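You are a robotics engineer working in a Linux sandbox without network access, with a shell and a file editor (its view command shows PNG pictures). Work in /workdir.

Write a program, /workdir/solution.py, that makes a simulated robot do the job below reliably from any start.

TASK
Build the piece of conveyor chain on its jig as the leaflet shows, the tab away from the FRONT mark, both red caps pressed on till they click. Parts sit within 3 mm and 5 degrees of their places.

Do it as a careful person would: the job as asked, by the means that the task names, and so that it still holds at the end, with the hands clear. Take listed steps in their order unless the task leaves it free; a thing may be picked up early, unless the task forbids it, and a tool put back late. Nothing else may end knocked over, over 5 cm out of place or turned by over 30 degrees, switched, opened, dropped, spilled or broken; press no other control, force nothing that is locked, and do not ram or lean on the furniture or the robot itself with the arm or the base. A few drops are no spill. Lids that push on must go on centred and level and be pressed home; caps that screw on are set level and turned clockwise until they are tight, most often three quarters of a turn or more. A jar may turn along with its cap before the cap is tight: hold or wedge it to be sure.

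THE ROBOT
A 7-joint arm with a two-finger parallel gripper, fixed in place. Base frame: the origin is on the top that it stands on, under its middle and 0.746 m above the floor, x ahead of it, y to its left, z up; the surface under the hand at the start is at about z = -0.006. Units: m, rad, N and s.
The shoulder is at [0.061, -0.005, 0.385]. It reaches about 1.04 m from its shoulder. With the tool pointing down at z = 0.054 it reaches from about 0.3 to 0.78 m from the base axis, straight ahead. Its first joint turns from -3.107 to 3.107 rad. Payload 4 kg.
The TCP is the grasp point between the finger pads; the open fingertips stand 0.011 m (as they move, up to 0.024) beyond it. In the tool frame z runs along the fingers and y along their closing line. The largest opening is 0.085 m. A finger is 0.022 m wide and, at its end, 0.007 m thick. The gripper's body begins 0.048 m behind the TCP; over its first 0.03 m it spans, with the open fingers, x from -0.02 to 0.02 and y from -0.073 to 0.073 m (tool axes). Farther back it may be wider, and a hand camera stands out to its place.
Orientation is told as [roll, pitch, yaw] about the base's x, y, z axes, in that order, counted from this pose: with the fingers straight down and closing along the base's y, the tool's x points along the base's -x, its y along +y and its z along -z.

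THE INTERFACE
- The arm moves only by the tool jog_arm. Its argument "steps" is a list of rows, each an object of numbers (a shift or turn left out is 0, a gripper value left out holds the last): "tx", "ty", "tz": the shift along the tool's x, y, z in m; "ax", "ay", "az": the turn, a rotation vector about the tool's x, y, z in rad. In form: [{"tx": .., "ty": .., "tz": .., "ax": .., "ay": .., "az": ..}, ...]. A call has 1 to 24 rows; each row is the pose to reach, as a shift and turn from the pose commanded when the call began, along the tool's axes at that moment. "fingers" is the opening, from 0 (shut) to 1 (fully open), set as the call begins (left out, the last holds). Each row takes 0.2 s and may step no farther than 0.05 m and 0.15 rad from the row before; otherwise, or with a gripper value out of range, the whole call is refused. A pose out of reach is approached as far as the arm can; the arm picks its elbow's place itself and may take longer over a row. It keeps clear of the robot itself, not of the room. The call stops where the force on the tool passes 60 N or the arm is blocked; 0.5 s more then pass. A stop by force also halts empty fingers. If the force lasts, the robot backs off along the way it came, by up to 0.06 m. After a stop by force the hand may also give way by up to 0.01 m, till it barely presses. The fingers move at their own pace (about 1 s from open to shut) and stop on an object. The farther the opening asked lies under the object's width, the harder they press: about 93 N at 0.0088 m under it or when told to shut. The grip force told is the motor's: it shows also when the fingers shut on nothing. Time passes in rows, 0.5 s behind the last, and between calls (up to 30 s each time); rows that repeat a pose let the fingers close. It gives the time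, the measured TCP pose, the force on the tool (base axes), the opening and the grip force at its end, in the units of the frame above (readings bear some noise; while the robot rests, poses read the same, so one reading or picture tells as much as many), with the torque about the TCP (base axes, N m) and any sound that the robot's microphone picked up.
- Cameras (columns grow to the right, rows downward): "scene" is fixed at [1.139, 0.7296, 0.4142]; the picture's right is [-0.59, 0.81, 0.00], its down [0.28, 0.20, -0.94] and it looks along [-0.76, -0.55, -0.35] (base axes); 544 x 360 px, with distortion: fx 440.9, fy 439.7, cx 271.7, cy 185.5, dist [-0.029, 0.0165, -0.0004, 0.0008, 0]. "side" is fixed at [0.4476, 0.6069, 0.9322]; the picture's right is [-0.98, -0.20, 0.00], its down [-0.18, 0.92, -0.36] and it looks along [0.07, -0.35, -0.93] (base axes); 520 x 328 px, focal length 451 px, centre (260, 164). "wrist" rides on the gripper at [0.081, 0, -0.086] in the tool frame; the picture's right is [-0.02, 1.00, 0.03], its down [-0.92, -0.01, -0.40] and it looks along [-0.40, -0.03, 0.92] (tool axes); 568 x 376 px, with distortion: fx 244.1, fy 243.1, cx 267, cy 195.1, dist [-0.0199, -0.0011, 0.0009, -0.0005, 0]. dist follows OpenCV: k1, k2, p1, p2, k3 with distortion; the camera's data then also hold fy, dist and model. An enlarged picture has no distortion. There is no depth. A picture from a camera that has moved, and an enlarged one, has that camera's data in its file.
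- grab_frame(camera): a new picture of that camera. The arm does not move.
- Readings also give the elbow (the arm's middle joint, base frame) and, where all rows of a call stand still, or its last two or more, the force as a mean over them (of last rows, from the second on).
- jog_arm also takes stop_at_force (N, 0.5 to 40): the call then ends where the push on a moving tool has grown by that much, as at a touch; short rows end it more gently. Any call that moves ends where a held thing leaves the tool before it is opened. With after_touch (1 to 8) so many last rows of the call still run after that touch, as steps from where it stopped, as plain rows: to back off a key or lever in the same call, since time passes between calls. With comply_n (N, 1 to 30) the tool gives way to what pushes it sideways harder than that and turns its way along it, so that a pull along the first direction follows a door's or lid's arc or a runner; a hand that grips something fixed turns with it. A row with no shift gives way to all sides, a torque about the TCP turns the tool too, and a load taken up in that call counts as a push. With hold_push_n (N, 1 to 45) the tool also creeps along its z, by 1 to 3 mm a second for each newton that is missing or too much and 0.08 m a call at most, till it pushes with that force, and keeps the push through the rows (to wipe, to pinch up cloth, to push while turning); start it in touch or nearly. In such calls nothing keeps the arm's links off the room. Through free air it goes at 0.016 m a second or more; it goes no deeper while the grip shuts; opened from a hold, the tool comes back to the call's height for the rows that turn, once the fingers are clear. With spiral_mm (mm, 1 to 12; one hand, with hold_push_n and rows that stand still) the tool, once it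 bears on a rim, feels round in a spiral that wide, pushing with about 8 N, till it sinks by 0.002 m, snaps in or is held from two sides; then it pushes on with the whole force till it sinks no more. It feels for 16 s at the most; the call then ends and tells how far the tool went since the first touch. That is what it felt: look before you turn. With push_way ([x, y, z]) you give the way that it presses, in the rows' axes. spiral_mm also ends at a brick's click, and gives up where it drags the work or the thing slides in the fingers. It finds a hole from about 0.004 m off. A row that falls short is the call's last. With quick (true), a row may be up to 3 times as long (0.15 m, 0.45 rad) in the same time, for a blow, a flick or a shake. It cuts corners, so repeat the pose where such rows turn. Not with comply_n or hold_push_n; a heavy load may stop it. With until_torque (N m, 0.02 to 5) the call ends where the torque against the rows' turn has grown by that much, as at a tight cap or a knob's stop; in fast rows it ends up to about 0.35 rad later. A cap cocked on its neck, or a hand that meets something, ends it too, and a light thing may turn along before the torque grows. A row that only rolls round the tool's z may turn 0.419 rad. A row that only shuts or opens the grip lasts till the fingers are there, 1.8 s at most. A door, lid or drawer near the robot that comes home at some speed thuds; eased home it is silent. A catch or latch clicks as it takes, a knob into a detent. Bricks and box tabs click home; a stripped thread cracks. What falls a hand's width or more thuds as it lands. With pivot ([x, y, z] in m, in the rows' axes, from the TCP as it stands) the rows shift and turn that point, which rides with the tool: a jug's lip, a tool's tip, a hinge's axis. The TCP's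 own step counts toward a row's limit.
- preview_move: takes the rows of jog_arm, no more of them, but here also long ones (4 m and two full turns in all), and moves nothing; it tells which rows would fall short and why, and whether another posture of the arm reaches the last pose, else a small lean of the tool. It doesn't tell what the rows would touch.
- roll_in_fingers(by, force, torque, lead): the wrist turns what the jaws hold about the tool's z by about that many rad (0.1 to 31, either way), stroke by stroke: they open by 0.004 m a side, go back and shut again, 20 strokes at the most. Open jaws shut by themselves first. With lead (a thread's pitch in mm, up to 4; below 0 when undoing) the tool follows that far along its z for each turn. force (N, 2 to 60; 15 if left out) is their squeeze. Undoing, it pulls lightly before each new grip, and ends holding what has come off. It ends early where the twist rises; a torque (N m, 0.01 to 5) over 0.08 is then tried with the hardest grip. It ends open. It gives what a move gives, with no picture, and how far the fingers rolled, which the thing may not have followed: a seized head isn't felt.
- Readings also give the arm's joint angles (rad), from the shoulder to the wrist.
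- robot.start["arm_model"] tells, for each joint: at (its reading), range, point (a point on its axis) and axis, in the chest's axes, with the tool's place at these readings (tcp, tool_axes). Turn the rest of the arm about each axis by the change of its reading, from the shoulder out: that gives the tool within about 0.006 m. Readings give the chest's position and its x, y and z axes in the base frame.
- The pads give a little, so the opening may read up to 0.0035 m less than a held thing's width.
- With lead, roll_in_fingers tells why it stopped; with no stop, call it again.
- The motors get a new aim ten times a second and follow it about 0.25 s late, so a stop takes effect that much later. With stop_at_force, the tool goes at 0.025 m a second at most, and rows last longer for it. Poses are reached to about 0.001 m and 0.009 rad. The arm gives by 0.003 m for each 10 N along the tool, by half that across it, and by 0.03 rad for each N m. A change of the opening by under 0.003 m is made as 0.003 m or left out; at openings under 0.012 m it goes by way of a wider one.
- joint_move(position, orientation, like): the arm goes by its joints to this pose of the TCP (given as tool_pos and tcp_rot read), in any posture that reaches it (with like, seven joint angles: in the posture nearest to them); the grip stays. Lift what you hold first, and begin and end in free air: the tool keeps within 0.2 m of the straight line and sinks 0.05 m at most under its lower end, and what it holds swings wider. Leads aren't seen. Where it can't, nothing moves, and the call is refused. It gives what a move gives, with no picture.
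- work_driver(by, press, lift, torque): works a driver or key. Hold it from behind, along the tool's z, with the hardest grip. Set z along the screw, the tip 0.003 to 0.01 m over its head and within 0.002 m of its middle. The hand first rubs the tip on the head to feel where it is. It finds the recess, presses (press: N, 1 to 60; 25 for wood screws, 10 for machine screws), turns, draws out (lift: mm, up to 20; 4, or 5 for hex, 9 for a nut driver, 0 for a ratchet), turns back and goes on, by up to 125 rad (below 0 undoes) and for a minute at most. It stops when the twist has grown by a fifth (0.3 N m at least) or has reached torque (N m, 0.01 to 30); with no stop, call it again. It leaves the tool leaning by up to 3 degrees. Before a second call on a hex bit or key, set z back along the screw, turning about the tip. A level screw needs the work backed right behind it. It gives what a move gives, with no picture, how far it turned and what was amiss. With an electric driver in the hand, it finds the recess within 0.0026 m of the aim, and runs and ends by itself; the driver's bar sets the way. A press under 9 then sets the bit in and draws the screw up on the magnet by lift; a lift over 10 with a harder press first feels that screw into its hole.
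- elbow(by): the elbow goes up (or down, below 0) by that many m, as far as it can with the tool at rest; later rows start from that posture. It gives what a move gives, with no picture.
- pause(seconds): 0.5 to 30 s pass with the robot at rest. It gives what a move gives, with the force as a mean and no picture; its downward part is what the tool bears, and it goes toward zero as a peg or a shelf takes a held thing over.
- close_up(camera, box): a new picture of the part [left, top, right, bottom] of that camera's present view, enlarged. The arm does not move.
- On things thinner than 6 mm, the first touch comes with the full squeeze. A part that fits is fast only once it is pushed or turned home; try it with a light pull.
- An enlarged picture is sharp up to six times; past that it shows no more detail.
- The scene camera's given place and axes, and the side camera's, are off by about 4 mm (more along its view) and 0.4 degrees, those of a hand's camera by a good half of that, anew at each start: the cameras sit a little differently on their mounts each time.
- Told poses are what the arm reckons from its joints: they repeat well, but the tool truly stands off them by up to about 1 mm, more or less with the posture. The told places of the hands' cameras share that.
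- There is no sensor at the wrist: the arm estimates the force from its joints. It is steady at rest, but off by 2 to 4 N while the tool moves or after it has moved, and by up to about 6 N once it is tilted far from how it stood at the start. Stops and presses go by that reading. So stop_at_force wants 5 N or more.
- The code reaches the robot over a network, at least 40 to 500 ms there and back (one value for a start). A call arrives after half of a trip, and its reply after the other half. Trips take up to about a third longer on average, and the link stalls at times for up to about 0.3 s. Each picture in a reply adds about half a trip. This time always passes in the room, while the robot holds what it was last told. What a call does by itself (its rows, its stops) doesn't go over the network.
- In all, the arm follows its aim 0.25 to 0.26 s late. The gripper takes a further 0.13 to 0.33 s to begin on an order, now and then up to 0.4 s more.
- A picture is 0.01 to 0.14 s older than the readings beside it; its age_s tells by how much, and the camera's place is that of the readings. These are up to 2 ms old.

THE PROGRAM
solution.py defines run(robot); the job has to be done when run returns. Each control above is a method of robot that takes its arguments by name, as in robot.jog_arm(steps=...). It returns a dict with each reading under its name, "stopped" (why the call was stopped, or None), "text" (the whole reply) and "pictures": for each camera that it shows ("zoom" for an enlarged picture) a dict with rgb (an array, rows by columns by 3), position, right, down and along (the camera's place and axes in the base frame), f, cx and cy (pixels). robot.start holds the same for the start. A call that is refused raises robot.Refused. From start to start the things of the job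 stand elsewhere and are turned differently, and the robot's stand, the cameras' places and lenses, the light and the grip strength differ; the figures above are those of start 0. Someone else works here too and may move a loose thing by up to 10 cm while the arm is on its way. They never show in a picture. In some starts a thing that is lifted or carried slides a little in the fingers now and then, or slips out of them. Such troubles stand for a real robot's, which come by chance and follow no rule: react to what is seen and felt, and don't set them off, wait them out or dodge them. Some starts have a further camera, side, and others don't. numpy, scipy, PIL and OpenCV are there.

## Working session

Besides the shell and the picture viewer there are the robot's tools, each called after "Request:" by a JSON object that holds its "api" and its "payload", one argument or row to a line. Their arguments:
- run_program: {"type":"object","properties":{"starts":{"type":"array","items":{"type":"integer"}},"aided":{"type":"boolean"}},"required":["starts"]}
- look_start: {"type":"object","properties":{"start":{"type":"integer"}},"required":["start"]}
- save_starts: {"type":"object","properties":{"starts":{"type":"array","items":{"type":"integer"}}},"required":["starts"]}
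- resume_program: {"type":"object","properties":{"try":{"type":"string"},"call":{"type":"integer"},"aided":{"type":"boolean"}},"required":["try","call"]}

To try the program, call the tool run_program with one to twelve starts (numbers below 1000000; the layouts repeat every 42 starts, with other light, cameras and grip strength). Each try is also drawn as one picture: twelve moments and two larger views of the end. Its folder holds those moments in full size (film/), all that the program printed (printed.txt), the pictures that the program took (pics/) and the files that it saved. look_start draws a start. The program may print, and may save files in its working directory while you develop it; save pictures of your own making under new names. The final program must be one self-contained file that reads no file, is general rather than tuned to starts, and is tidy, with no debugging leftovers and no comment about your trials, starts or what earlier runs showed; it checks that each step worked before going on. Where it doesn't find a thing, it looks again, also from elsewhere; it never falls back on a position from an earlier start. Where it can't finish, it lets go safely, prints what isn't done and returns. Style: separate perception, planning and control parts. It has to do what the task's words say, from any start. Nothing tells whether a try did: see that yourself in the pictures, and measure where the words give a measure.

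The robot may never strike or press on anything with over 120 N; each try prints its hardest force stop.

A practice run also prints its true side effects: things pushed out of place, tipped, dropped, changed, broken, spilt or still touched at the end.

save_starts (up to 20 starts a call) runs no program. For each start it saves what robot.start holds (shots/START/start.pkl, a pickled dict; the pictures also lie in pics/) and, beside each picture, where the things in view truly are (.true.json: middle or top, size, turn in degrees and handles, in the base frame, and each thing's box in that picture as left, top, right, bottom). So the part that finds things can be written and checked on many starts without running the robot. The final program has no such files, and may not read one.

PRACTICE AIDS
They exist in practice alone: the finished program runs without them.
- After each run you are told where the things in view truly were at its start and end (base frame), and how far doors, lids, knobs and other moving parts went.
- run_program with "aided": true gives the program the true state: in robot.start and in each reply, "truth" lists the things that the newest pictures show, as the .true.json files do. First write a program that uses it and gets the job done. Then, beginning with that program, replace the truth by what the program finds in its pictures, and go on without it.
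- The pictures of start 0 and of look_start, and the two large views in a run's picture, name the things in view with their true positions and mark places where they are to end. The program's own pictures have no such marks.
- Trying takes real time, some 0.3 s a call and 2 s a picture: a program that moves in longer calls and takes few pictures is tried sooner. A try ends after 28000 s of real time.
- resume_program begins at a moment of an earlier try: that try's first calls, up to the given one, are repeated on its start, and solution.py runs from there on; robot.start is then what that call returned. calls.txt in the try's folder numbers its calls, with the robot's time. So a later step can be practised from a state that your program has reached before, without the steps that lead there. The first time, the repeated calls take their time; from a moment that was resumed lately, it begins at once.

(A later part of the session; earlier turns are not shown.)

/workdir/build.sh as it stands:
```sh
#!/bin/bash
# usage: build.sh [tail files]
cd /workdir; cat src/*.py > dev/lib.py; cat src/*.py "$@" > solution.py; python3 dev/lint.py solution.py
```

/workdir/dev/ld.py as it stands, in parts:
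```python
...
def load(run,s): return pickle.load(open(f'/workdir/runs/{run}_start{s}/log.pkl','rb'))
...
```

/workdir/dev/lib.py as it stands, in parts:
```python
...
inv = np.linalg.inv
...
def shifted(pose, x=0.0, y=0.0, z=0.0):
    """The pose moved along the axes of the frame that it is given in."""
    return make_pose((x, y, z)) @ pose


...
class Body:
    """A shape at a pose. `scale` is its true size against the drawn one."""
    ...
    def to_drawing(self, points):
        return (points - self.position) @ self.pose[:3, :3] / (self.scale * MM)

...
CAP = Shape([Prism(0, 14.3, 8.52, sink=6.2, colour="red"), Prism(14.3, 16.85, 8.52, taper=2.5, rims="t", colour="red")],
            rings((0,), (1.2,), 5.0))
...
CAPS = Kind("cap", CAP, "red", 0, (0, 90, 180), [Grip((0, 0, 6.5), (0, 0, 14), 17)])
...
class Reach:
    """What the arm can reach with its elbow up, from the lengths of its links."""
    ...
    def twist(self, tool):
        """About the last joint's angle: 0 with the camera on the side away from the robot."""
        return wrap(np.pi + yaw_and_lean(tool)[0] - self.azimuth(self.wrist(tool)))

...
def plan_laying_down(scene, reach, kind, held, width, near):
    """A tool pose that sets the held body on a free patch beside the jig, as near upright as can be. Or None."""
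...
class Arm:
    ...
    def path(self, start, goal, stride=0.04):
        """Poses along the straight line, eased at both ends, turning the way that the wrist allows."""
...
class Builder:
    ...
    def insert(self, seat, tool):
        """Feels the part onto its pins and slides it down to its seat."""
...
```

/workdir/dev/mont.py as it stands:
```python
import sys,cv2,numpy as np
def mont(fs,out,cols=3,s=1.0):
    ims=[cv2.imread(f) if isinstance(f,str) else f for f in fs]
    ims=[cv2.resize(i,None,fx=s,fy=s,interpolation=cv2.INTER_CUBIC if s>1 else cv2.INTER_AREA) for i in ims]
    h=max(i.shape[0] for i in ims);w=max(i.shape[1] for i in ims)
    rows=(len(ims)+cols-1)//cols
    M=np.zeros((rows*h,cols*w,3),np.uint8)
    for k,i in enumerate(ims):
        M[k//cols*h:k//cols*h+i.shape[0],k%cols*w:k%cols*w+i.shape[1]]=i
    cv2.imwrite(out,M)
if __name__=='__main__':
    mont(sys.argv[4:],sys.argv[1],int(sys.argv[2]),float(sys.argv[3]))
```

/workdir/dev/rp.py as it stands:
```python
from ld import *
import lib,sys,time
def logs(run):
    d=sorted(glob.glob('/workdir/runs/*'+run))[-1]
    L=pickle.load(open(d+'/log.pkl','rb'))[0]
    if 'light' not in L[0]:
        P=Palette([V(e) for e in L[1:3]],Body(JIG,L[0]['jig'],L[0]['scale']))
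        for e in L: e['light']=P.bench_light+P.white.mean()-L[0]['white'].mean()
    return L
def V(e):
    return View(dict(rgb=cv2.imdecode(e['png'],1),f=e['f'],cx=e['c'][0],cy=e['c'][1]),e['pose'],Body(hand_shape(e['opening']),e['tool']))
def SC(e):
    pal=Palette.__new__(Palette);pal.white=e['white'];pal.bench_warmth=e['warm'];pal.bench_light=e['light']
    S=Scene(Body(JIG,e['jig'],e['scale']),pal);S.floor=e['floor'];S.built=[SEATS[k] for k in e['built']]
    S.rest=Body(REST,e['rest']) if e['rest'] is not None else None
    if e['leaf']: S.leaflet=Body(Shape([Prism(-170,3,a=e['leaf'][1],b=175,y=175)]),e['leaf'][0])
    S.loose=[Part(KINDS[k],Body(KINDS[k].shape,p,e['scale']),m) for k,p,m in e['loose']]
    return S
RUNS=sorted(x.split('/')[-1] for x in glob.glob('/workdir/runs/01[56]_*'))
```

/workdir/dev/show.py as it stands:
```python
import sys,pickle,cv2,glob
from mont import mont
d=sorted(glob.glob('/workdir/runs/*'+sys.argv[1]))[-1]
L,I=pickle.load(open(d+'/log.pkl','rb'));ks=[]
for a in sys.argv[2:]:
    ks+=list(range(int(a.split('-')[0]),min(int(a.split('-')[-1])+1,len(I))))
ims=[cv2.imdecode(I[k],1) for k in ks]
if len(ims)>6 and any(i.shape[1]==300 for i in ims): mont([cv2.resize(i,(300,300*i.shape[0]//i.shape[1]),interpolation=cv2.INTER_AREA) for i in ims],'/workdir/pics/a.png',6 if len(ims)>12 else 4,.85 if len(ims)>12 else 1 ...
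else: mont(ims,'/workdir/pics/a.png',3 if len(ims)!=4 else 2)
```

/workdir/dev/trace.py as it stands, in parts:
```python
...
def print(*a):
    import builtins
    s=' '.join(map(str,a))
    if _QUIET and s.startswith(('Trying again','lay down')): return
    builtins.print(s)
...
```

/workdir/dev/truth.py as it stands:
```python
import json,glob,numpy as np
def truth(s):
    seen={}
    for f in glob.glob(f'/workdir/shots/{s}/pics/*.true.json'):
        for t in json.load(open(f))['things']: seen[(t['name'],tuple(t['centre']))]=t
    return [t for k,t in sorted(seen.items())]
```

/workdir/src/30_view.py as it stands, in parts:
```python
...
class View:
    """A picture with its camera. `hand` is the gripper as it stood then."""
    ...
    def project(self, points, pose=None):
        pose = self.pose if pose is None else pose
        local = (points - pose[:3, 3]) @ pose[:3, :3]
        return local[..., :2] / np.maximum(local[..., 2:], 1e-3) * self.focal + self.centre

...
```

View /workdir/pics/a.png

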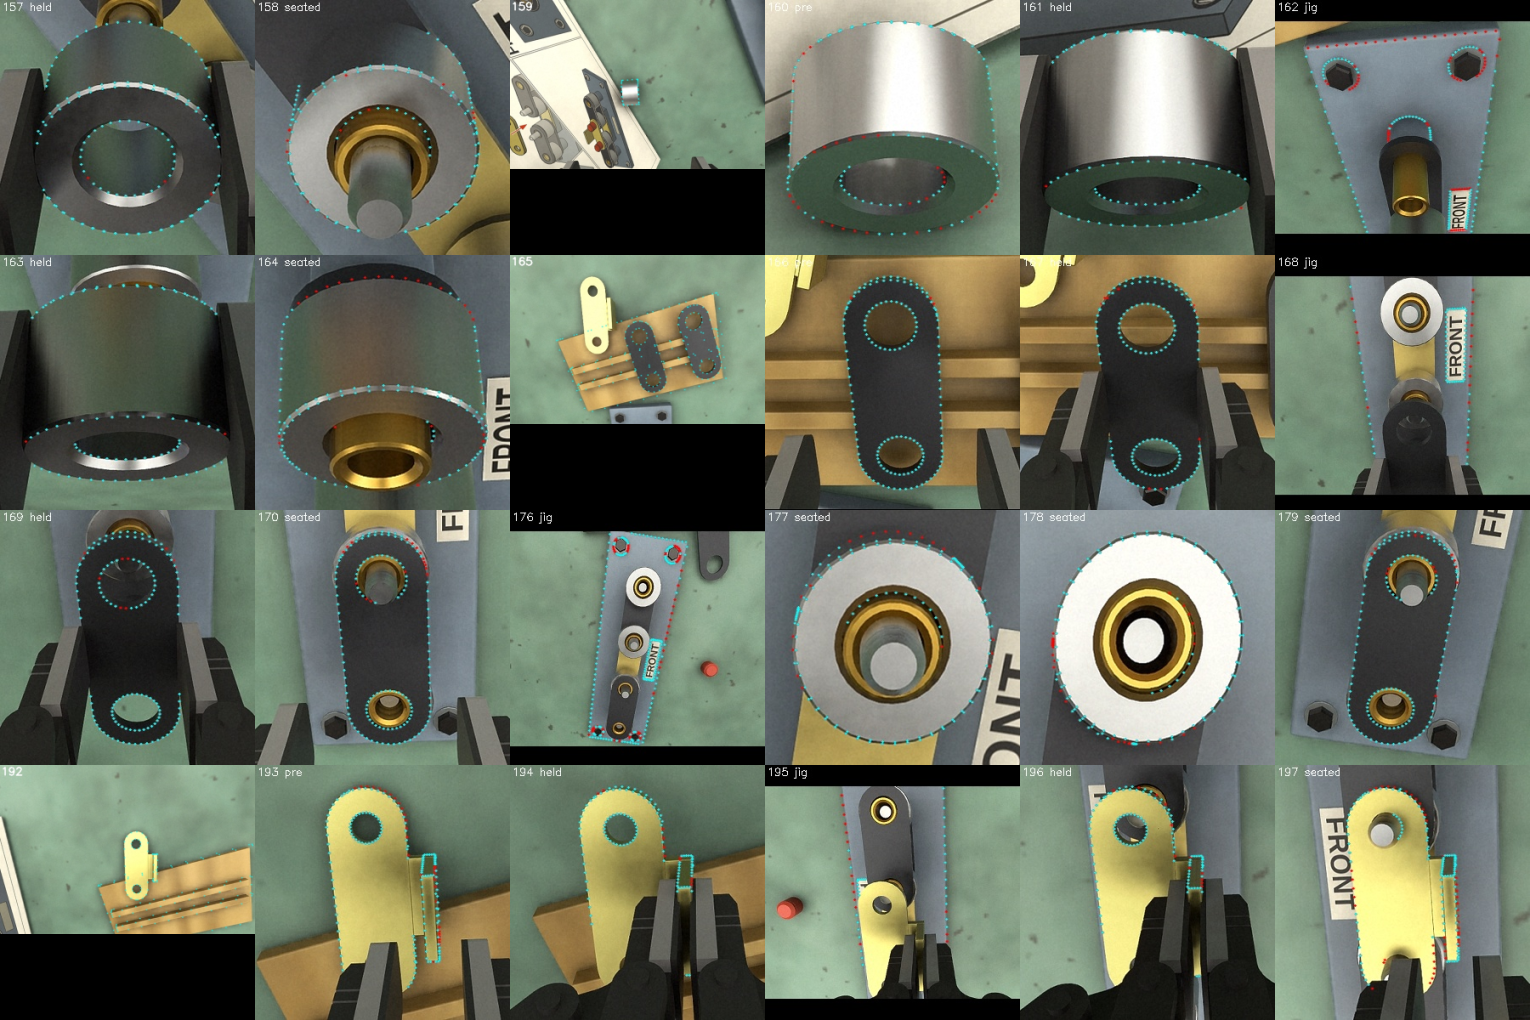

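```bash
cd /workdir/dev; tail -16 ../runs/019_start48/trace.txt | cut -c1-150; tail -32 ../runs/019_start48/calls.txt | cut -c1-260 | head -18; ls ../runs/019_start48/film | tail -4; grep -h "jog t=[0-9]* {} " ../runs/019_*/trace.txt | grep -v "F \[[-0-9. ]*, [-0-9. ]*, [1-4][0-9].0\]" | cut -c1-190 | head -40; grep -h -A3 "jog t=1825" ../runs/019_start46/trace.txt | cut -c1-300
```

```text
  pregrasp #205 0.95 [0.3, 0.4, -0.4] [0.0, 0.0, 1.5]
  grasp at [0.599, 0.053, 0.024] lean 25 twist -0.0 w 17.6 open 31 held [-9.6, 0.0, 25.9] 
  held #206 False 0.99 [0.1, -0.1, 0.1] [0.0, 0.3, -0.4]
  opening 17.6
  RECOVER <run_path>.Trouble: the cap has to be laid down first
  LAY DOWN
    jog t=2605 {} lag [-6.8, -8.2, 0.7] F [-10.0, -19.0, 0.0] open 26.7   
    jog t=2606 {} lag [-3.0, -1.3, 0.3] F [5.0, 12.0, -1.0] open 27.2   
  update #207 2s cap c1.00 c0.99
  update #208 0s  c1.00 c0.99
  jig #209 0.71 [-0.2, -0.5, -0.2] [0.0, 0.0, 0.1]
  seated #210 0.68 [2.0, 1.0, 6.9] [-4.4, 6.8, -0.4]
  jig #211 0.62 [-0.1, -0.7, -0.1] [0.0, 0.0, 0.1]
  seated #212 0.58 [1.6, 0.2, 7.8] [1.5, 5.8, 0.3]
  jig #213 0.65 [0.2, 0.3, -0.2] [0.0, 0.0, -0.0]
  seated #214 0.59 [0.1, 0.5, 2.4] [-3.7, 0.1, 0.2]
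786 2567.9 s jog_arm
787 2568.1 s close_up
788 2568.4 s close_up
789 2575.8 s jog_arm
790 2580.7 s jog_arm
791 2580.8 s close_up
792 2582.4 s jog_arm
793 2586.5 s jog_arm
794 2588.6 s jog_arm
795 2590.7 s jog_arm
796 2590.8 s close_up
797 2593.0 s jog_arm
798 2597.7 s jog_arm
799 2600.8 s jog_arm
800 2602.7 s jog_arm
801 2604.9 s jog_arm
802 2606.2 s jog_arm
803 2609.7 s jog_arm
08_1580s.png
09_1867s.png
10_2339s.png
11_2631s.png
    jog t=926 {} lag [1.7, 10.6, 22.0] F [-3.0, 3.0, 1.0] open 75.3   t: 925.8
    jog t=928 {} lag [15.7, 26.8, -32.5] F [-2.0, 2.0, -0.0] open 84.2   t: 928.3
    jog t=1117 {} lag [1.8, 2.4, 23.5] F [0.0, 1.0, 0.0] open 40.6 stopped in row 3: the arm was blocked (forearm on something outside);   
    jog t=2046 {} lag [0.3, 0.4, -4.5] F [2.0, 0.0, 0.0] open 26.9   t: 2046.3
    jog t=2080 {} lag [24.5, -25.5, -0.2] F [1.0, -0.0, -1.0] open 85.0   t: 2080.0
    jog t=2098 {} lag [29.4, 30.6, -44.3] F [1.0, 1.0, 1.0] open 85.0   t: 2097.6
    jog t=2142 {} lag [3.0, 2.4, -18.7] F [-2.0, 0.0, -0.0] open 85.0   t: 2142.2
    jog t=2168 {} lag [17.2, 3.9, -86.7] F [-2.0, 2.0, -1.0] open 85.0   t: 2168.3
    jog t=2204 {} lag [10.8, -3.0, 0.7] F [-1.0, 1.0, 0.0] open 85.0   t: 2203.7
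    jog t=2224 {} lag [-17.5, -6.2, -15.5] F [-1.0, -1.0, 0.0] open 85.0   t: 2223.7
    jog t=2226 {} lag [102.4, 48.6, -22.7] F [0.0, 1.0, 1.0] open 85.0   t: 2226.1
    jog t=2230 {} lag [129.0, 90.4, -9.5] F [1.0, 0.0, 0.0] open 85.0   t: 2229.5
    jog t=2232 {} lag [291.6, 226.3, -9.4] F [1.0, 0.0, -1.0] open 85.0   t: 2232.5
    jog t=2264 {} lag [129.5, 121.4, 204.6] F [1.0, 1.0, -1.0] open 85.0   t: 2264.5
    jog t=2276 {} lag [21.5, -12.8, -0.2] F [1.0, -1.0, 0.0] open 85.0   t: 2276.2
    jog t=2306 {} lag [135.2, 37.9, -78.4] F [1.0, -1.0, 1.0] open 85.0   t: 2305.5
    jog t=2309 {} lag [44.1, 15.0, -35.4] F [0.0, -1.0, 1.0] open 85.0   t: 2309.3
    jog t=2311 {} lag [46.6, -7.6, -33.7] F [0.0, -0.0, 0.0] open 85.0   t: 2310.8
    jog t=2354 {} lag [3.5, -1.7, -0.3] F [-1.0, 0.0, 1.0] open 85.0   t: 2353.7
    jog t=2387 {} lag [89.0, 81.2, 0.6] F [0.0, 1.0, 1.0] open 85.0   t: 2386.7
    jog t=2389 {} lag [49.0, 76.8, 0.5] F [-1.0, 0.0, 1.0] open 85.0   t: 2389.3
    jog t=2392 {} lag [46.4, 72.6, 0.9] F [-1.0, 0.0, 0.0] open 85.0   t: 2391.5
    jog t=2424 {} lag [263.6, 118.4, 0.8] F [-0.0, 1.0, 0.0] open 85.0   t: 2423.6
    jog t=2426 {} lag [225.8, 111.3, -0.6] F [0.0, 0.0, 1.0] open 85.0   t: 2426.4
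    jog t=2428 {} lag [225.7, 111.2, -0.4] F [0.0, 0.0, 1.0] open 85.0   t: 2428.4
    jog t=2460 {} lag [199.0, 130.4, 77.9] F [0.0, 0.0, 1.0] open 85.0   t: 2460.4
    jog t=2462 {} lag [135.2, 113.5, 77.9] F [0.0, -0.0, 1.0] open 85.0   t: 2462.5
    jog t=2464 {} lag [135.2, 113.5, 77.9] F [0.0, 0.0, 1.0] open 85.0   t: 2464.5
    jog t=2497 {} lag [-37.3, -113.5, -14.3] F [-1.0, -0.0, 1.0] open 85.0   t: 2497.3
    jog t=2500 {} lag [106.0, -36.3, -36.3] F [-1.0, 0.0, 2.0] open 85.0   t: 2499.7
    jog t=2502 {} lag [268.4, 57.4, -41.0] F [1.0, -0.0, 2.0] open 85.0   t: 2501.7
    jog t=2504 {} lag [418.1, 189.2, -39.1] F [-1.0, -0.0, 1.0] open 85.0   t: 2504.0
    jog t=2507 {} lag [-50.2, 7.7, -5.8] F [-1.0, 1.0, 1.0] open 85.0   t: 2507.2
    jog t=2515 {} lag [60.7, 50.9, 0.9] F [0.0, 1.0, 0.0] open 85.0   t: 2514.6
    jog t=2517 {} lag [234.2, 167.4, 1.7] F [0.0, 1.0, 1.0] open 85.0   t: 2516.7
    jog t=2549 {} lag [0.0, 0.4, -97.8] F [1.0, 0.0, 0.0] open 85.0   t: 2548.7
    jog t=1050 {} lag [0.0, 0.2, -0.2] F [-0.0, -2.0, -2.0] open 0.0   
    jog t=1093 {} lag [0.4, -0.0, -0.2] F [-1.0, -2.0, 2.0] open 0.0   
    jog t=1143 {} lag [1.8, 0.3, 0.1] F [-0.0, 0.0, 0.0] open 0.0   
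    jog t=1188 {} lag [0.8, -0.4, 0.3] F [-0.0, -1.0, -0.0] open 0.0   
    jog t=1825 {} lag [-17.3, 9.8, -18.0] F [1.0, 1.0, -1.0] open 44.8   t: 1824.8
tool_pos: [0.5892, -0.0025, 0.0698]
tcp_rot: [0.0, -0.778, 2.621]
contact_force: [-2.9, 0.3, -1.0]
```

```bash
cd /workdir/dev; cat ld.py | head -30; cat > /tmp/v2.py <<'EOF'
import sys;sys.path.insert(0,'/workdir/dev')
from rp import *
L=logs('019_start48');i=[k for k,e in enumerate(L) if e['n']==206][0];e=L[i];S=SC(e)
st=pickle.load(open('/workdir/shots/0/start.pkl','rb'));R=Reach(st)
held=Body(CAP,inv(e['tool'])@e['guess'],e['scale'])
t=plan_laying_down(S,R,CAPS,held,.0176,shifted(e['tool'],z=.03))
def show(n,t): print(n,t[:3,3].round(3),'jig',S.jig.to_drawing(t[:3,3]).round(),'z',t[:3,2].round(2),'x',t[:3,0].round(2),'twist %.2f'%R.twist(t))
show('held',e['tool']);show('lay',t);show('look',L[i+1]['tool']);show('look2',L[i+2]['tool'])
print(st['arm_model']['range'])
EOF
python3 /tmp/v2.py; grep -B12 -A12 "jog t=926" ../runs/019_start13/trace.txt | cut -c1-200; grep -B5 -A3 "t=1117" ../runs/019_start13/trace.txt | cut -c1-200; ls ../runs/019_start48/pics | tail -16
```

```text
from lib import *
import pickle,glob,time
from mont import mont
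from truth import truth
def load(run,s): return pickle.load(open(f'/workdir/runs/{run}_start{s}/log.pkl','rb'))
def view(L,n,mount=None):
    e=L[n];return View(e['pic'],e['tool']@(L['told'] if mount is None else mount),Body(hand_shape(e['opening']),e['tool']))
def draw(v,bodies,covers=(),im=None,col=(255,255,0)):
    im=v.rgb[:,:,::-1].copy() if im is None else im
    for b in bodies:
        for u in v.project(b.to_world(expected_edges(v,b,covers)[0])): cv2.circle(im,tuple(int(a) for a in np.round(u*8)),6,col,-1,cv2.LINE_AA,3)
    return im
SH={'pin link':PIN_LINK,'bush link':BUSH_LINK,'chain roller':ROLLER,'inner link plate':INNER_PLATE,'tab plate':TAB_PLATE,'pin cap':CAP,'link plate rest':REST}
def true_body(t,scale):
    sh=SH[t['name']];scale=1 if sh is REST else scale;c=(sh.corners.min(0)+sh.corners.max(0))/2
    return Body(sh,level_pose(t['centre'],t['yaw']*DEG)@make_pose(-c*scale*MM),scale)
def crop(v,b,covers=(),size=330):
    e=expected_edges(v,b,covers);m=match_edges(v,b,e,.4*MM);ok=np.abs(m.errors(b))<max(1,.25*MM/v.pixel_size(b.position))
    u=v.project(b.corners);c=(u.min(0)+u.max(0))/2;h=np.ptp(u,axis=0).max()*.6;k=size/2/h
    im=cv2.warpAffine(v.rgb[:,:,::-1],np.array([[k,0,size/2-k*c[0]],[0,k,size/2-k*c[1]]]),(size,size),flags=cv2.INTER_CUBIC)
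    for P,col in ((e[0],(0,0,255)),(m.points[ok],(255,255,0))):
        for p in v.project(b.to_world(P)): cv2.circle(im,tuple(int(a) for a in np.round(((p-c)*k+size/2)*8)),8,col,-1,cv2.LINE_AA,3)
    return im
held [0.599 0.053 0.049] jig [ 25. -78.  51.] z [-0.42 -0.04 -0.91] x [ 0.9   0.09 -0.42] twist -0.01
lay [ 0.526 -0.057  0.018] jig [ -97. -118.   21.] z [ 0.76 -0.44 -0.48] x [ 0.42 -0.24  0.87] twist -0.87
look [ 0.469 -0.028  0.203] jig [-123.  -62.  200.] z [ 0. -0. -1.] x [ 0.87 -0.5   0.  ] twist -0.47
look2 [ 0.518 -0.045  0.144] jig [ -96. -104.  143.] z [ 0.  0. -1.] x [ 0.87 -0.5   0.  ] twist -0.44
[[-3.05433, 3.05433], [-2.19911, 2.19911], [-3.05433, 3.05433], [0.03491, 2.53073], [-3.05433, 3.05433], [-2.04204, 2.04204], [-3.05433, 3.05433]]
  update #24 77s pin link p0.76t179 b0.96 b0.92 r0.96 r0.94 r0.94 r0.91 i0.99 i0.99 t0.95 c0.94 c0.92
  update #25 50s  b0.96 b0.92 r0.96 r0.94 r0.94 r0.91 i0.99 i0.99 t0.95 c0.94 c0.92
  update #26 59s pin link p0.65t177 b0.96 b0.92 r0.96 r0.94 r0.94 r0.91 i0.99 i0.99 t0.95 c0.94 c0.92
  strewn log38 133s []
  update #27 94s pin link p0.69t179 p0.58t180 b0.96 b0.92 r0.96 r0.94 r0.94 r0.91 i1.00 i0.99 t1.00 c0.94 c0.94
  strewn log42 120s []
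  strewn log45 92s []
  update #28 9s pin link b0.96 b0.92 r0.96 r0.94 r0.94 r0.91 i1.00 i0.99 t1.00 c0.94 c0.94
  update #29 16s pin link b0.96 b0.93 r0.96 r0.95 r0.94 r0.91 i1.00 i0.99 t1.00 c0.94 c0.94
  update #30 42s pin link p0.68t168 p0.59t179 p0.54t172 b0.96 b0.93 r0.96 r0.95 r0.94 r0.91 i1.00 i0.99 t1.00 c0.94 c0.94
  update #31 58s pin link p0.74t179 b0.96 b0.93 r0.96 r0.95 r0.94 r0.91 i1.00 i0.99 t1.00 c0.94 c0.94
  update #32 15s  p0.60t169 b0.96 b0.93 r0.96 r0.95 r0.94 r0.91 i1.00 i0.99 t1.00 c0.94 c0.94
    jog t=926 {} lag [1.7, 10.6, 22.0] F [-3.0, 3.0, 1.0] open 75.3   t: 925.8
tool_pos: [-0.0568, 0.3753, 0.0995]
tcp_rot: [-0.119, 0.733, -2.299]
contact_force: [-3.0, 4.4, 2.8]
wrist_torque: [-0.93, -0.36, -0.27]
opening: 0.075
  RECOVER <run_path>.Trouble: the arm did not get where it was sent
    jog t=928 {} lag [15.7, 26.8, -32.5] F [-2.0, 2.0, -0.0] open 84.2   t: 928.3
tool_pos: [-0.0588, 0.3734, 0.1039]
tcp_rot: [-0.119, 0.733, -2.299]
contact_force: [-1.9, 3.5, 1.2]
wrist_torque: [-0.63, -0.31, -0.21]
opening: 0.084
  update #33 26s pin link p0.67t179 p0.55t101 b0.96 b0.93 r0.96 r0.95 r0.94 r0.91 i1.00 i0.99 t1.00 c0.94 c0.94
  strewn log54 60s []
  strewn log57 53s []
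  update #34 36s pin link p0.75t179 b0.96 b0.93 r0.96 r0.95 r0.94 r0.91 i1.00 i0.99 t1.00 c0.94 c0.94
  update #35 25s  p0.68t179 b0.96 b0.93 r0.96 r0.95 r0.94 r0.91 i1.00 i0.99 t1.00 c0.94 c0.94
    jog t=1117 {} lag [1.8, 2.4, 23.5] F [0.0, 1.0, 0.0] open 40.6 stopped in row 3: the arm was blocked (forearm on something outside);   
  RECOVER <run_path>.Trouble: the arm did not get where it was sent
  update #36 39s pin link p0.59t179 b0.96 b0.93 r0.96 r0.95 r0.94 r0.91 i1.00 i0.99 t1.00 c0.94 c0.94
  strewn log63 50s []
866_zoom.json
866_zoom.png
868_zoom.json
868_zoom.png
870_zoom.json
870_zoom.png
871_zoom.json
871_zoom.png
873_zoom.json
873_zoom.png
874_zoom.json
874_zoom.png
877_zoom.json
877_zoom.png
878_zoom.json
878_zoom.png
```

```bash
cd /workdir; grep -n " 204[0-9]\.\| 2168\.\| 111[5-7]\." runs/019_start13/calls.txt; grep " 86[5-9]\." runs/019_start19/calls.txt; grep -B6 "t=2046" runs/019_start13/trace.txt | cut -c1-170
cat > dev/probe.py <<'EOF'


def run(robot):
    r=robot.pause(seconds=0.5);print(np.round(r['joint angles'],2),np.round(r['tool_pos'],3),np.round(r['tcp_rot'],2),np.round(r['elbow'],2));print(robot.start['text'][-500:] if 'short' in robot.start['text'] else '')
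    for cam in ('scene','side','wrist'):
        try: p=robot.grab_frame(camera=cam)['pictures'][cam]
        except Exception: continue
        cv2.imwrite(cam+'_all.png',p['rgb'][:,:,::-1]);v=View(p);c=v.project(np.array(r['tool_pos'])-(0,0,.015));s=v.size/(12 if cam!='wrist' else 6)
        try: cv2.imwrite(cam+'_zoom.png',robot.close_up(camera=cam,box=[int(a) for a in (*c-s,*c+s)])['pictures']['zoom']['rgb'][:,:,::-1])
        except Exception as e: pass
    if r['t']>2100:
        try: r=robot.joint_move(position=[.2,.5,.42],orientation=[0,0,1.2],like=[1.2,.5,0,1.4,0,1.3,2.5]);print(np.round(r['joint angles'],2),r['tool_pos'],r['t'])
        except Exception as e: print(e)
EOF
./build.sh dev/probe.py >/dev/null
```

```text
191:191 1115.0 s jog_arm
192:192 1116.9 s jog_arm
353:353 2041.2 s jog_arm
354:354 2046.3 s jog_arm
355:355 2048.2 s jog_arm
356:356 2048.3 s close_up
370:370 2168.3 s jog_arm
371:371 2168.5 s close_up
368 867.8 s jog_arm
369 869.3 s jog_arm
  strewn log117 38s []
  update #55 28s pin link p0.79t179 b0.97 b0.95 r0.96 r0.95 r0.94 r0.94 i1.00 i0.99 t0.94 c0.94 c0.94
  update #56 13s  p0.63t179 b0.97 b0.95 r0.96 r0.95 r0.94 r0.94 i1.00 i0.99 t0.94 c0.94 c0.94
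  pregrasp #57 0.51 [-2.2, -0.0, 0.0] [-0.0, -0.0, 0.1]
  grasp at [0.012, 0.431, 0.061] lean 53 twist 1.5 w 26.9 open 40 held [1.7, -0.0, 10.6] 
  RECOVER <run_path>.Trouble: the fingers did not close on the pin link
    jog t=2046 {} lag [0.3, 0.4, -4.5] F [2.0, 0.0, 0.0] open 26.9   t: 2046.3
```

Request:
{"api": "resume_program", "payload": {
  "try": "019_start19",
  "call": 368
}}

```text
start 19: the program ran to its end; ended at 870 s after 7 calls; force stops 0; side effects: the hand isn't clear of cc pins; picture: runs/020_start19/film.png
truly, at the start (base frame, m): pin link middle [0.317, 0.369, 0.018], turned -71.0 degrees; bush link middle [0.284, 0.197, 0.007], turned -145.0 degrees; inner link plate middle [0.379, 0.555, 0.011], turned -102.0 degrees; bush link middle [0.357, 0.07, 0.007], turned 51.0 degrees; inner link plate middle [0.317, 0.572, 0.011], turned 98.0 degrees; chain roller middle [0.406, 0.306, 0.002], turned 176.0 degrees; chain roller middle [0.175, 0.589, 0.002], turned 103.0 degrees; chain roller middle [0.344, 0.476, 0.002], turned -66.0 degrees; chain roller middle [0.321, 0.267, 0.002], turned 93.0 degrees; tab plate middle [0.47, 0.592, 0.004], turned -119.0 degrees; pin cap middle [0.422, 0.425, 0.001], turned -169.0 degrees; pin cap middle [0.422, 0.479, 0.001], turned 4.0 degrees
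truly, at the end (base frame, m): pin link middle [0.23, 0.414, 0.04], turned -96.0 degrees; bush link middle [0.225, 0.365, 0.036], turned -96.0 degrees; inner link plate middle [0.379, 0.555, 0.011], turned -102.0 degrees; bush link middle [0.235, 0.463, 0.036], turned 84.0 degrees; inner link plate middle [0.299, 0.426, -0.006], turned 81.0 degrees; chain roller middle [0.238, 0.488, 0.036], turned -151.0 degrees; chain roller middle [0.232, 0.438, 0.036], turned 97.0 degrees; chain roller middle [0.222, 0.34, 0.036], turned -72.0 degrees; chain roller middle [0.227, 0.389, 0.036], turned 56.0 degrees; tab plate middle [0.47, 0.592, 0.004], turned -119.0 degrees; pin cap middle [0.422, 0.425, 0.001], turned -169.0 degrees; pin cap middle [0.422, 0.479, 0.001], turned 4.0 degrees; link plate rest middle [0.315, 0.573, 0.001], turned 74.0 degrees; leaflet middle [-0.061, 0.537, 0.125], turned 79.0 degrees
[ 1.02  1.   -0.06  1.7   0.12  0.44  0.26] [0.3   0.426 0.021] [ 0.    0.   -1.73] [0.25 0.3  0.61]
```

Request:
{"api": "resume_program", "payload": {
  "try": "019_start13",
  "call": 192
}}

```text
start 13: the program ran to its end; ended at 1119 s after 7 calls; force stops 0; side effects: none; picture: runs/021_start13/film.png
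truly, at the start (base frame, m): pin link middle [0.167, 0.749, 0.026], turned -175.0 degrees; bush link middle [0.327, 0.662, 0.014], turned -88.0 degrees; inner link plate middle [-0.123, 0.484, 0.018], turned 71.0 degrees; bush link middle [0.456, 0.546, 0.014], turned -129.0 degrees; inner link plate middle [-0.072, 0.447, 0.018], turned -128.0 degrees; chain roller middle [0.286, 0.551, 0.01], turned -130.0 degrees; chain roller middle [0.191, 0.636, 0.01], turned 114.0 degrees; chain roller middle [0.018, 0.487, 0.01], turned 124.0 degrees; chain roller middle [0.236, 0.451, 0.01], turned 44.0 degrees; tab plate middle [0.093, 0.433, 0.029], turned -119.0 degrees; pin cap middle [0.118, 0.56, 0.008], turned 92.0 degrees; pin cap middle [-0.014, 0.554, 0.008], turned 77.0 degrees; leaflet middle [0.332, 0.266, 0.128], turned -134.0 degrees
truly, at the end (base frame, m): pin link middle [0.091, 0.561, 0.031], turned 105.0 degrees; bush link middle [0.327, 0.662, 0.014], turned -88.0 degrees; inner link plate middle [-0.123, 0.484, 0.018], turned 71.0 degrees; bush link middle [0.456, 0.546, 0.014], turned -129.0 degrees; inner link plate middle [-0.072, 0.447, 0.018], turned -128.0 degrees; chain roller middle [0.286, 0.551, 0.01], turned -130.0 degrees; chain roller middle [0.191, 0.636, 0.01], turned 114.0 degrees; chain roller middle [0.018, 0.487, 0.01], turned 124.0 degrees; chain roller middle [0.236, 0.451, 0.01], turned 44.0 degrees; tab plate middle [0.093, 0.433, 0.029], turned -119.0 degrees; pin cap middle [0.08, 0.561, 0.008], turned 98.0 degrees; pin cap middle [-0.014, 0.554, 0.008], turned 77.0 degrees; link plate rest middle [-0.071, 0.444, 0.007], turned -122.0 degrees; leaflet middle [0.332, 0.266, 0.128], turned -134.0 degrees
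[ 0.22  1.56 -1.    2.13  0.62  0.13 -1.78] [0.036 0.418 0.102] [-0.05 -1.06  2.62] [0.47 0.08 0.39]
```

Request:
{"api": "resume_program", "payload": {
  "try": "019_start13",
  "call": 370
}}

```text
start 13: the program ran to its end; ended at 2185 s after 8 calls; force stops 0; side effects: none; picture: runs/022_start13/film.png
truly, at the start (base frame, m): pin link middle [0.167, 0.749, 0.026], turned -175.0 degrees; bush link middle [0.327, 0.662, 0.014], turned -88.0 degrees; inner link plate middle [-0.123, 0.484, 0.018], turned 71.0 degrees; bush link middle [0.456, 0.546, 0.014], turned -129.0 degrees; inner link plate middle [-0.072, 0.447, 0.018], turned -128.0 degrees; chain roller middle [0.286, 0.551, 0.01], turned -130.0 degrees; chain roller middle [0.191, 0.636, 0.01], turned 114.0 degrees; chain roller middle [0.018, 0.487, 0.01], turned 124.0 degrees; chain roller middle [0.236, 0.451, 0.01], turned 44.0 degrees; tab plate middle [0.093, 0.433, 0.029], turned -119.0 degrees; pin cap middle [0.118, 0.56, 0.008], turned 92.0 degrees; pin cap middle [-0.014, 0.554, 0.008], turned 77.0 degrees; leaflet middle [0.332, 0.266, 0.128], turned -134.0 degrees
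truly, at the end (base frame, m): pin link middle [0.091, 0.561, 0.031], turned 105.0 degrees; bush link middle [0.327, 0.662, 0.014], turned -88.0 degrees; inner link plate middle [-0.123, 0.484, 0.018], turned 71.0 degrees; bush link middle [0.456, 0.546, 0.014], turned -129.0 degrees; inner link plate middle [-0.072, 0.447, 0.018], turned -128.0 degrees; chain roller middle [0.286, 0.551, 0.01], turned -130.0 degrees; chain roller middle [0.191, 0.636, 0.01], turned 114.0 degrees; chain roller middle [0.018, 0.487, 0.01], turned 124.0 degrees; chain roller middle [0.236, 0.451, 0.01], turned 44.0 degrees; tab plate middle [0.093, 0.433, 0.029], turned -119.0 degrees; pin cap middle [0.08, 0.561, 0.008], turned 98.0 degrees; pin cap middle [-0.014, 0.554, 0.008], turned 77.0 degrees; leaflet middle [0.332, 0.266, 0.128], turned -134.0 degrees
[ 1.75  0.59  0.1   1.79  3.06 -0.76 -1.24] [0.008 0.449 0.196] [ 0.   -0.    0.37] [0.02 0.23 0.73]
.58, -0.33, 0.02]
opening: 0.085
gripper_force: 0.0
joint angles: [1.752, 0.592, 0.101, 1.792, 3.061, -0.759, -1.241]
elbow: [0.0231, 0.232, 0.7339]
out of reach, approached as far as the arm can: row 3 (row 3: the arm would meet the robot's body; short by 0.002 m and 0.07 rad)
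joints allow a turn about the tool's z of: [0.0, -4.189]
chest position: [0.0, -0.0, 0.3847]
chest axes: [[1.0, 0.0, 0.0], [0.0, 1.0, 0.0], [0.0, 0.0, 1.0]]
hardest press of base, trunk or arm so far: 64 N
stops so far: 1
[ 1.11  0.54 -0.35  1.12  0.18  1.51  2.92] [0.1998, 0.5, 0.4203] 2184.5
```

```bash
cd /workdir; python3 - <<'EOF'
import sys;sys.path.insert(0,'dev')
import cv2,glob
from mont import mont
F=['runs/020_start19/scene_zoom.png','runs/020_start19/wrist_all.png','runs/021_start13/scene_all.png','runs/022_start13/scene_all.png']
mont([cv2.imread(f) for f in F],'pics/a.png',2)
EOF
```

```text
(no output)
```

View /workdir/pics/a.png

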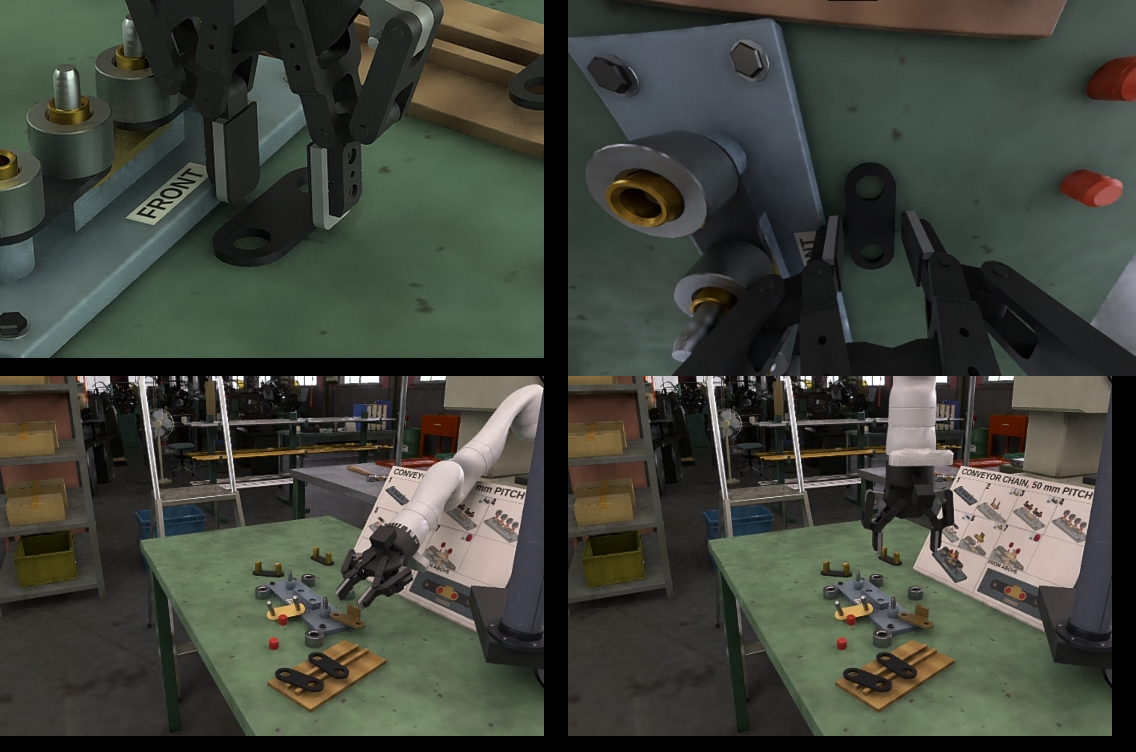

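```bash
cd /workdir/dev; python3 show.py 019_start46 148-151 156-159 164-165 171-172; sed -n '/== inner plate -50/,$p' ../runs/019_start45/trace.txt | tail -12 | cut -c1-120; grep -B2 -A1 "did not get" ../runs/019_start4[67]/trace.txt | grep -c . ;  grep -h -A2 "{} lag" ../runs/019_start4[67]/trace.txt | grep -A2 "  t: " | cut -c1-90 | paste - - - - | head -12
```

```text
  update #71 20s inner plate i1.00 t0.98 c0.95 c0.93
  update #72 44s inner plate i1.00 t0.98 c0.95 c0.93
  update #73 41s inner plate i1.00 t0.98 c0.95 c0.93
  strewn log78 142s [('#74', '0.83 t0', [-16.0, -1.0, 76.0])]
  update #75 14s  i1.00 i0.83 t0.98 c0.95 c0.94
  jig #76 0.62 [0.4, -0.2, -0.0] [0.0, 0.0, -0.1]
  seated #77 0.76 [-0.2, -0.2, 1.0] [0.5, -1.0, 0.0]
  seated #78 0.26 [-0.3, -0.1, 1.2] [0.1, -2.4, 0.0]
  jig #79 0.83 [-0.0, 0.1, -0.1] [0.0, 0.0, -0.0]
  seated #80 0.18 [-0.5, -0.3, 0.1] [1.2, -3.0, 0.0]
  jig #81 0.75 [-0.1, -0.0, -0.1] [0.0, 0.0, 0.0]
  seated #82 0.24 [-0.6, -0.2, 0.5] [0.6, -2.1, -0.0]
19
    jog t=916 {} lag [-61.1, -96.5, -0.5] F [-1.0, 1.0, 1.0] open 64.0   t: 916.1	tool_pos: [0.45, 0.0599, 0.1085]	tcp_rot: [0.0, 0.003, -1.821]	--
    jog t=939 {} lag [15.6, 28.4, 14.9] F [1.0, 1.0, 2.0] open 85.1   t: 939.3	tool_pos: [0.3949, -0.0295, 0.1609]	tcp_rot: [0.001, -0.003, -1.822]	--
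    jog t=965 {} lag [-71.8, -112.9, -0.2] F [0.0, 0.0, 0.0] open 64.0   t: 965.4	tool_pos: [0.4667, 0.0867, 0.1084]	tcp_rot: [0.003, 0.002, -1.803]	--
    jog t=968 {} lag [-67.4, 54.4, 90.7] F [1.0, -0.0, 0.0] open 64.0   t: 968.4	tool_pos: [0.4695, 0.0844, 0.1341]	tcp_rot: [0.003, 0.002, -1.804]	--
    jog t=981 {} lag [0.8, -1.2, -37.8] F [1.0, 0.0, 2.0] open 72.8   t: 981.2	tool_pos: [0.4697, 0.0824, 0.0529]	tcp_rot: [0.007, -0.002, -1.82]	--
    jog t=999 {} lag [-12.7, 22.7, 37.4] F [-1.0, 0.0, 2.0] open 84.7   t: 999.3	tool_pos: [0.4679, 0.0593, 0.1834]	tcp_rot: [-0.003, -0.002, -1.824]	--
    jog t=1013 {} lag [-0.3, 76.9, 111.4] F [0.0, 1.0, 0.0] open 76.6   t: 1013.3	tool_pos: [0.4911, 0.1373, 0.1751]	tcp_rot: [0.003, 0.004, -1.777]	--
    jog t=1034 {} lag [0.8, 72.8, 49.3] F [0.0, -1.0, -2.0] open 84.7   t: 1033.9	tool_pos: [0.4825, 0.109, 0.1953]	tcp_rot: [0.0, -0.002, -1.784]	--
    jog t=1140 {} lag [-24.6, -2.4, -0.4] F [0.0, -1.0, -1.0] open 85.1   t: 1140.1	tool_pos: [0.3708, 0.263, 0.126]	tcp_rot: [-0.002, -0.002, -1.281]	--
    jog t=1453 {} lag [-42.3, 3.3, 0.1] F [-1.0, 0.0, -1.0] open 84.7   t: 1453.0	tool_pos: [0.6091, 0.2481, 0.1265]	tcp_rot: [0.007, 0.003, -2.075]	--
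    jog t=1456 {} lag [-35.9, 9.9, 0.3] F [-1.0, 0.0, -1.0] open 84.7   t: 1455.5	tool_pos: [0.6091, 0.248, 0.1267]	tcp_rot: [0.007, 0.005, -2.075]	--
    jog t=1458 {} lag [-0.9, 3.3, -14.8] F [-1.0, 0.0, -2.0] open 84.7   t: 1457.9	tool_pos: [0.6093, 0.2449, 0.1312]	tcp_rot: [0.007, 0.005, -2.075]	--
```

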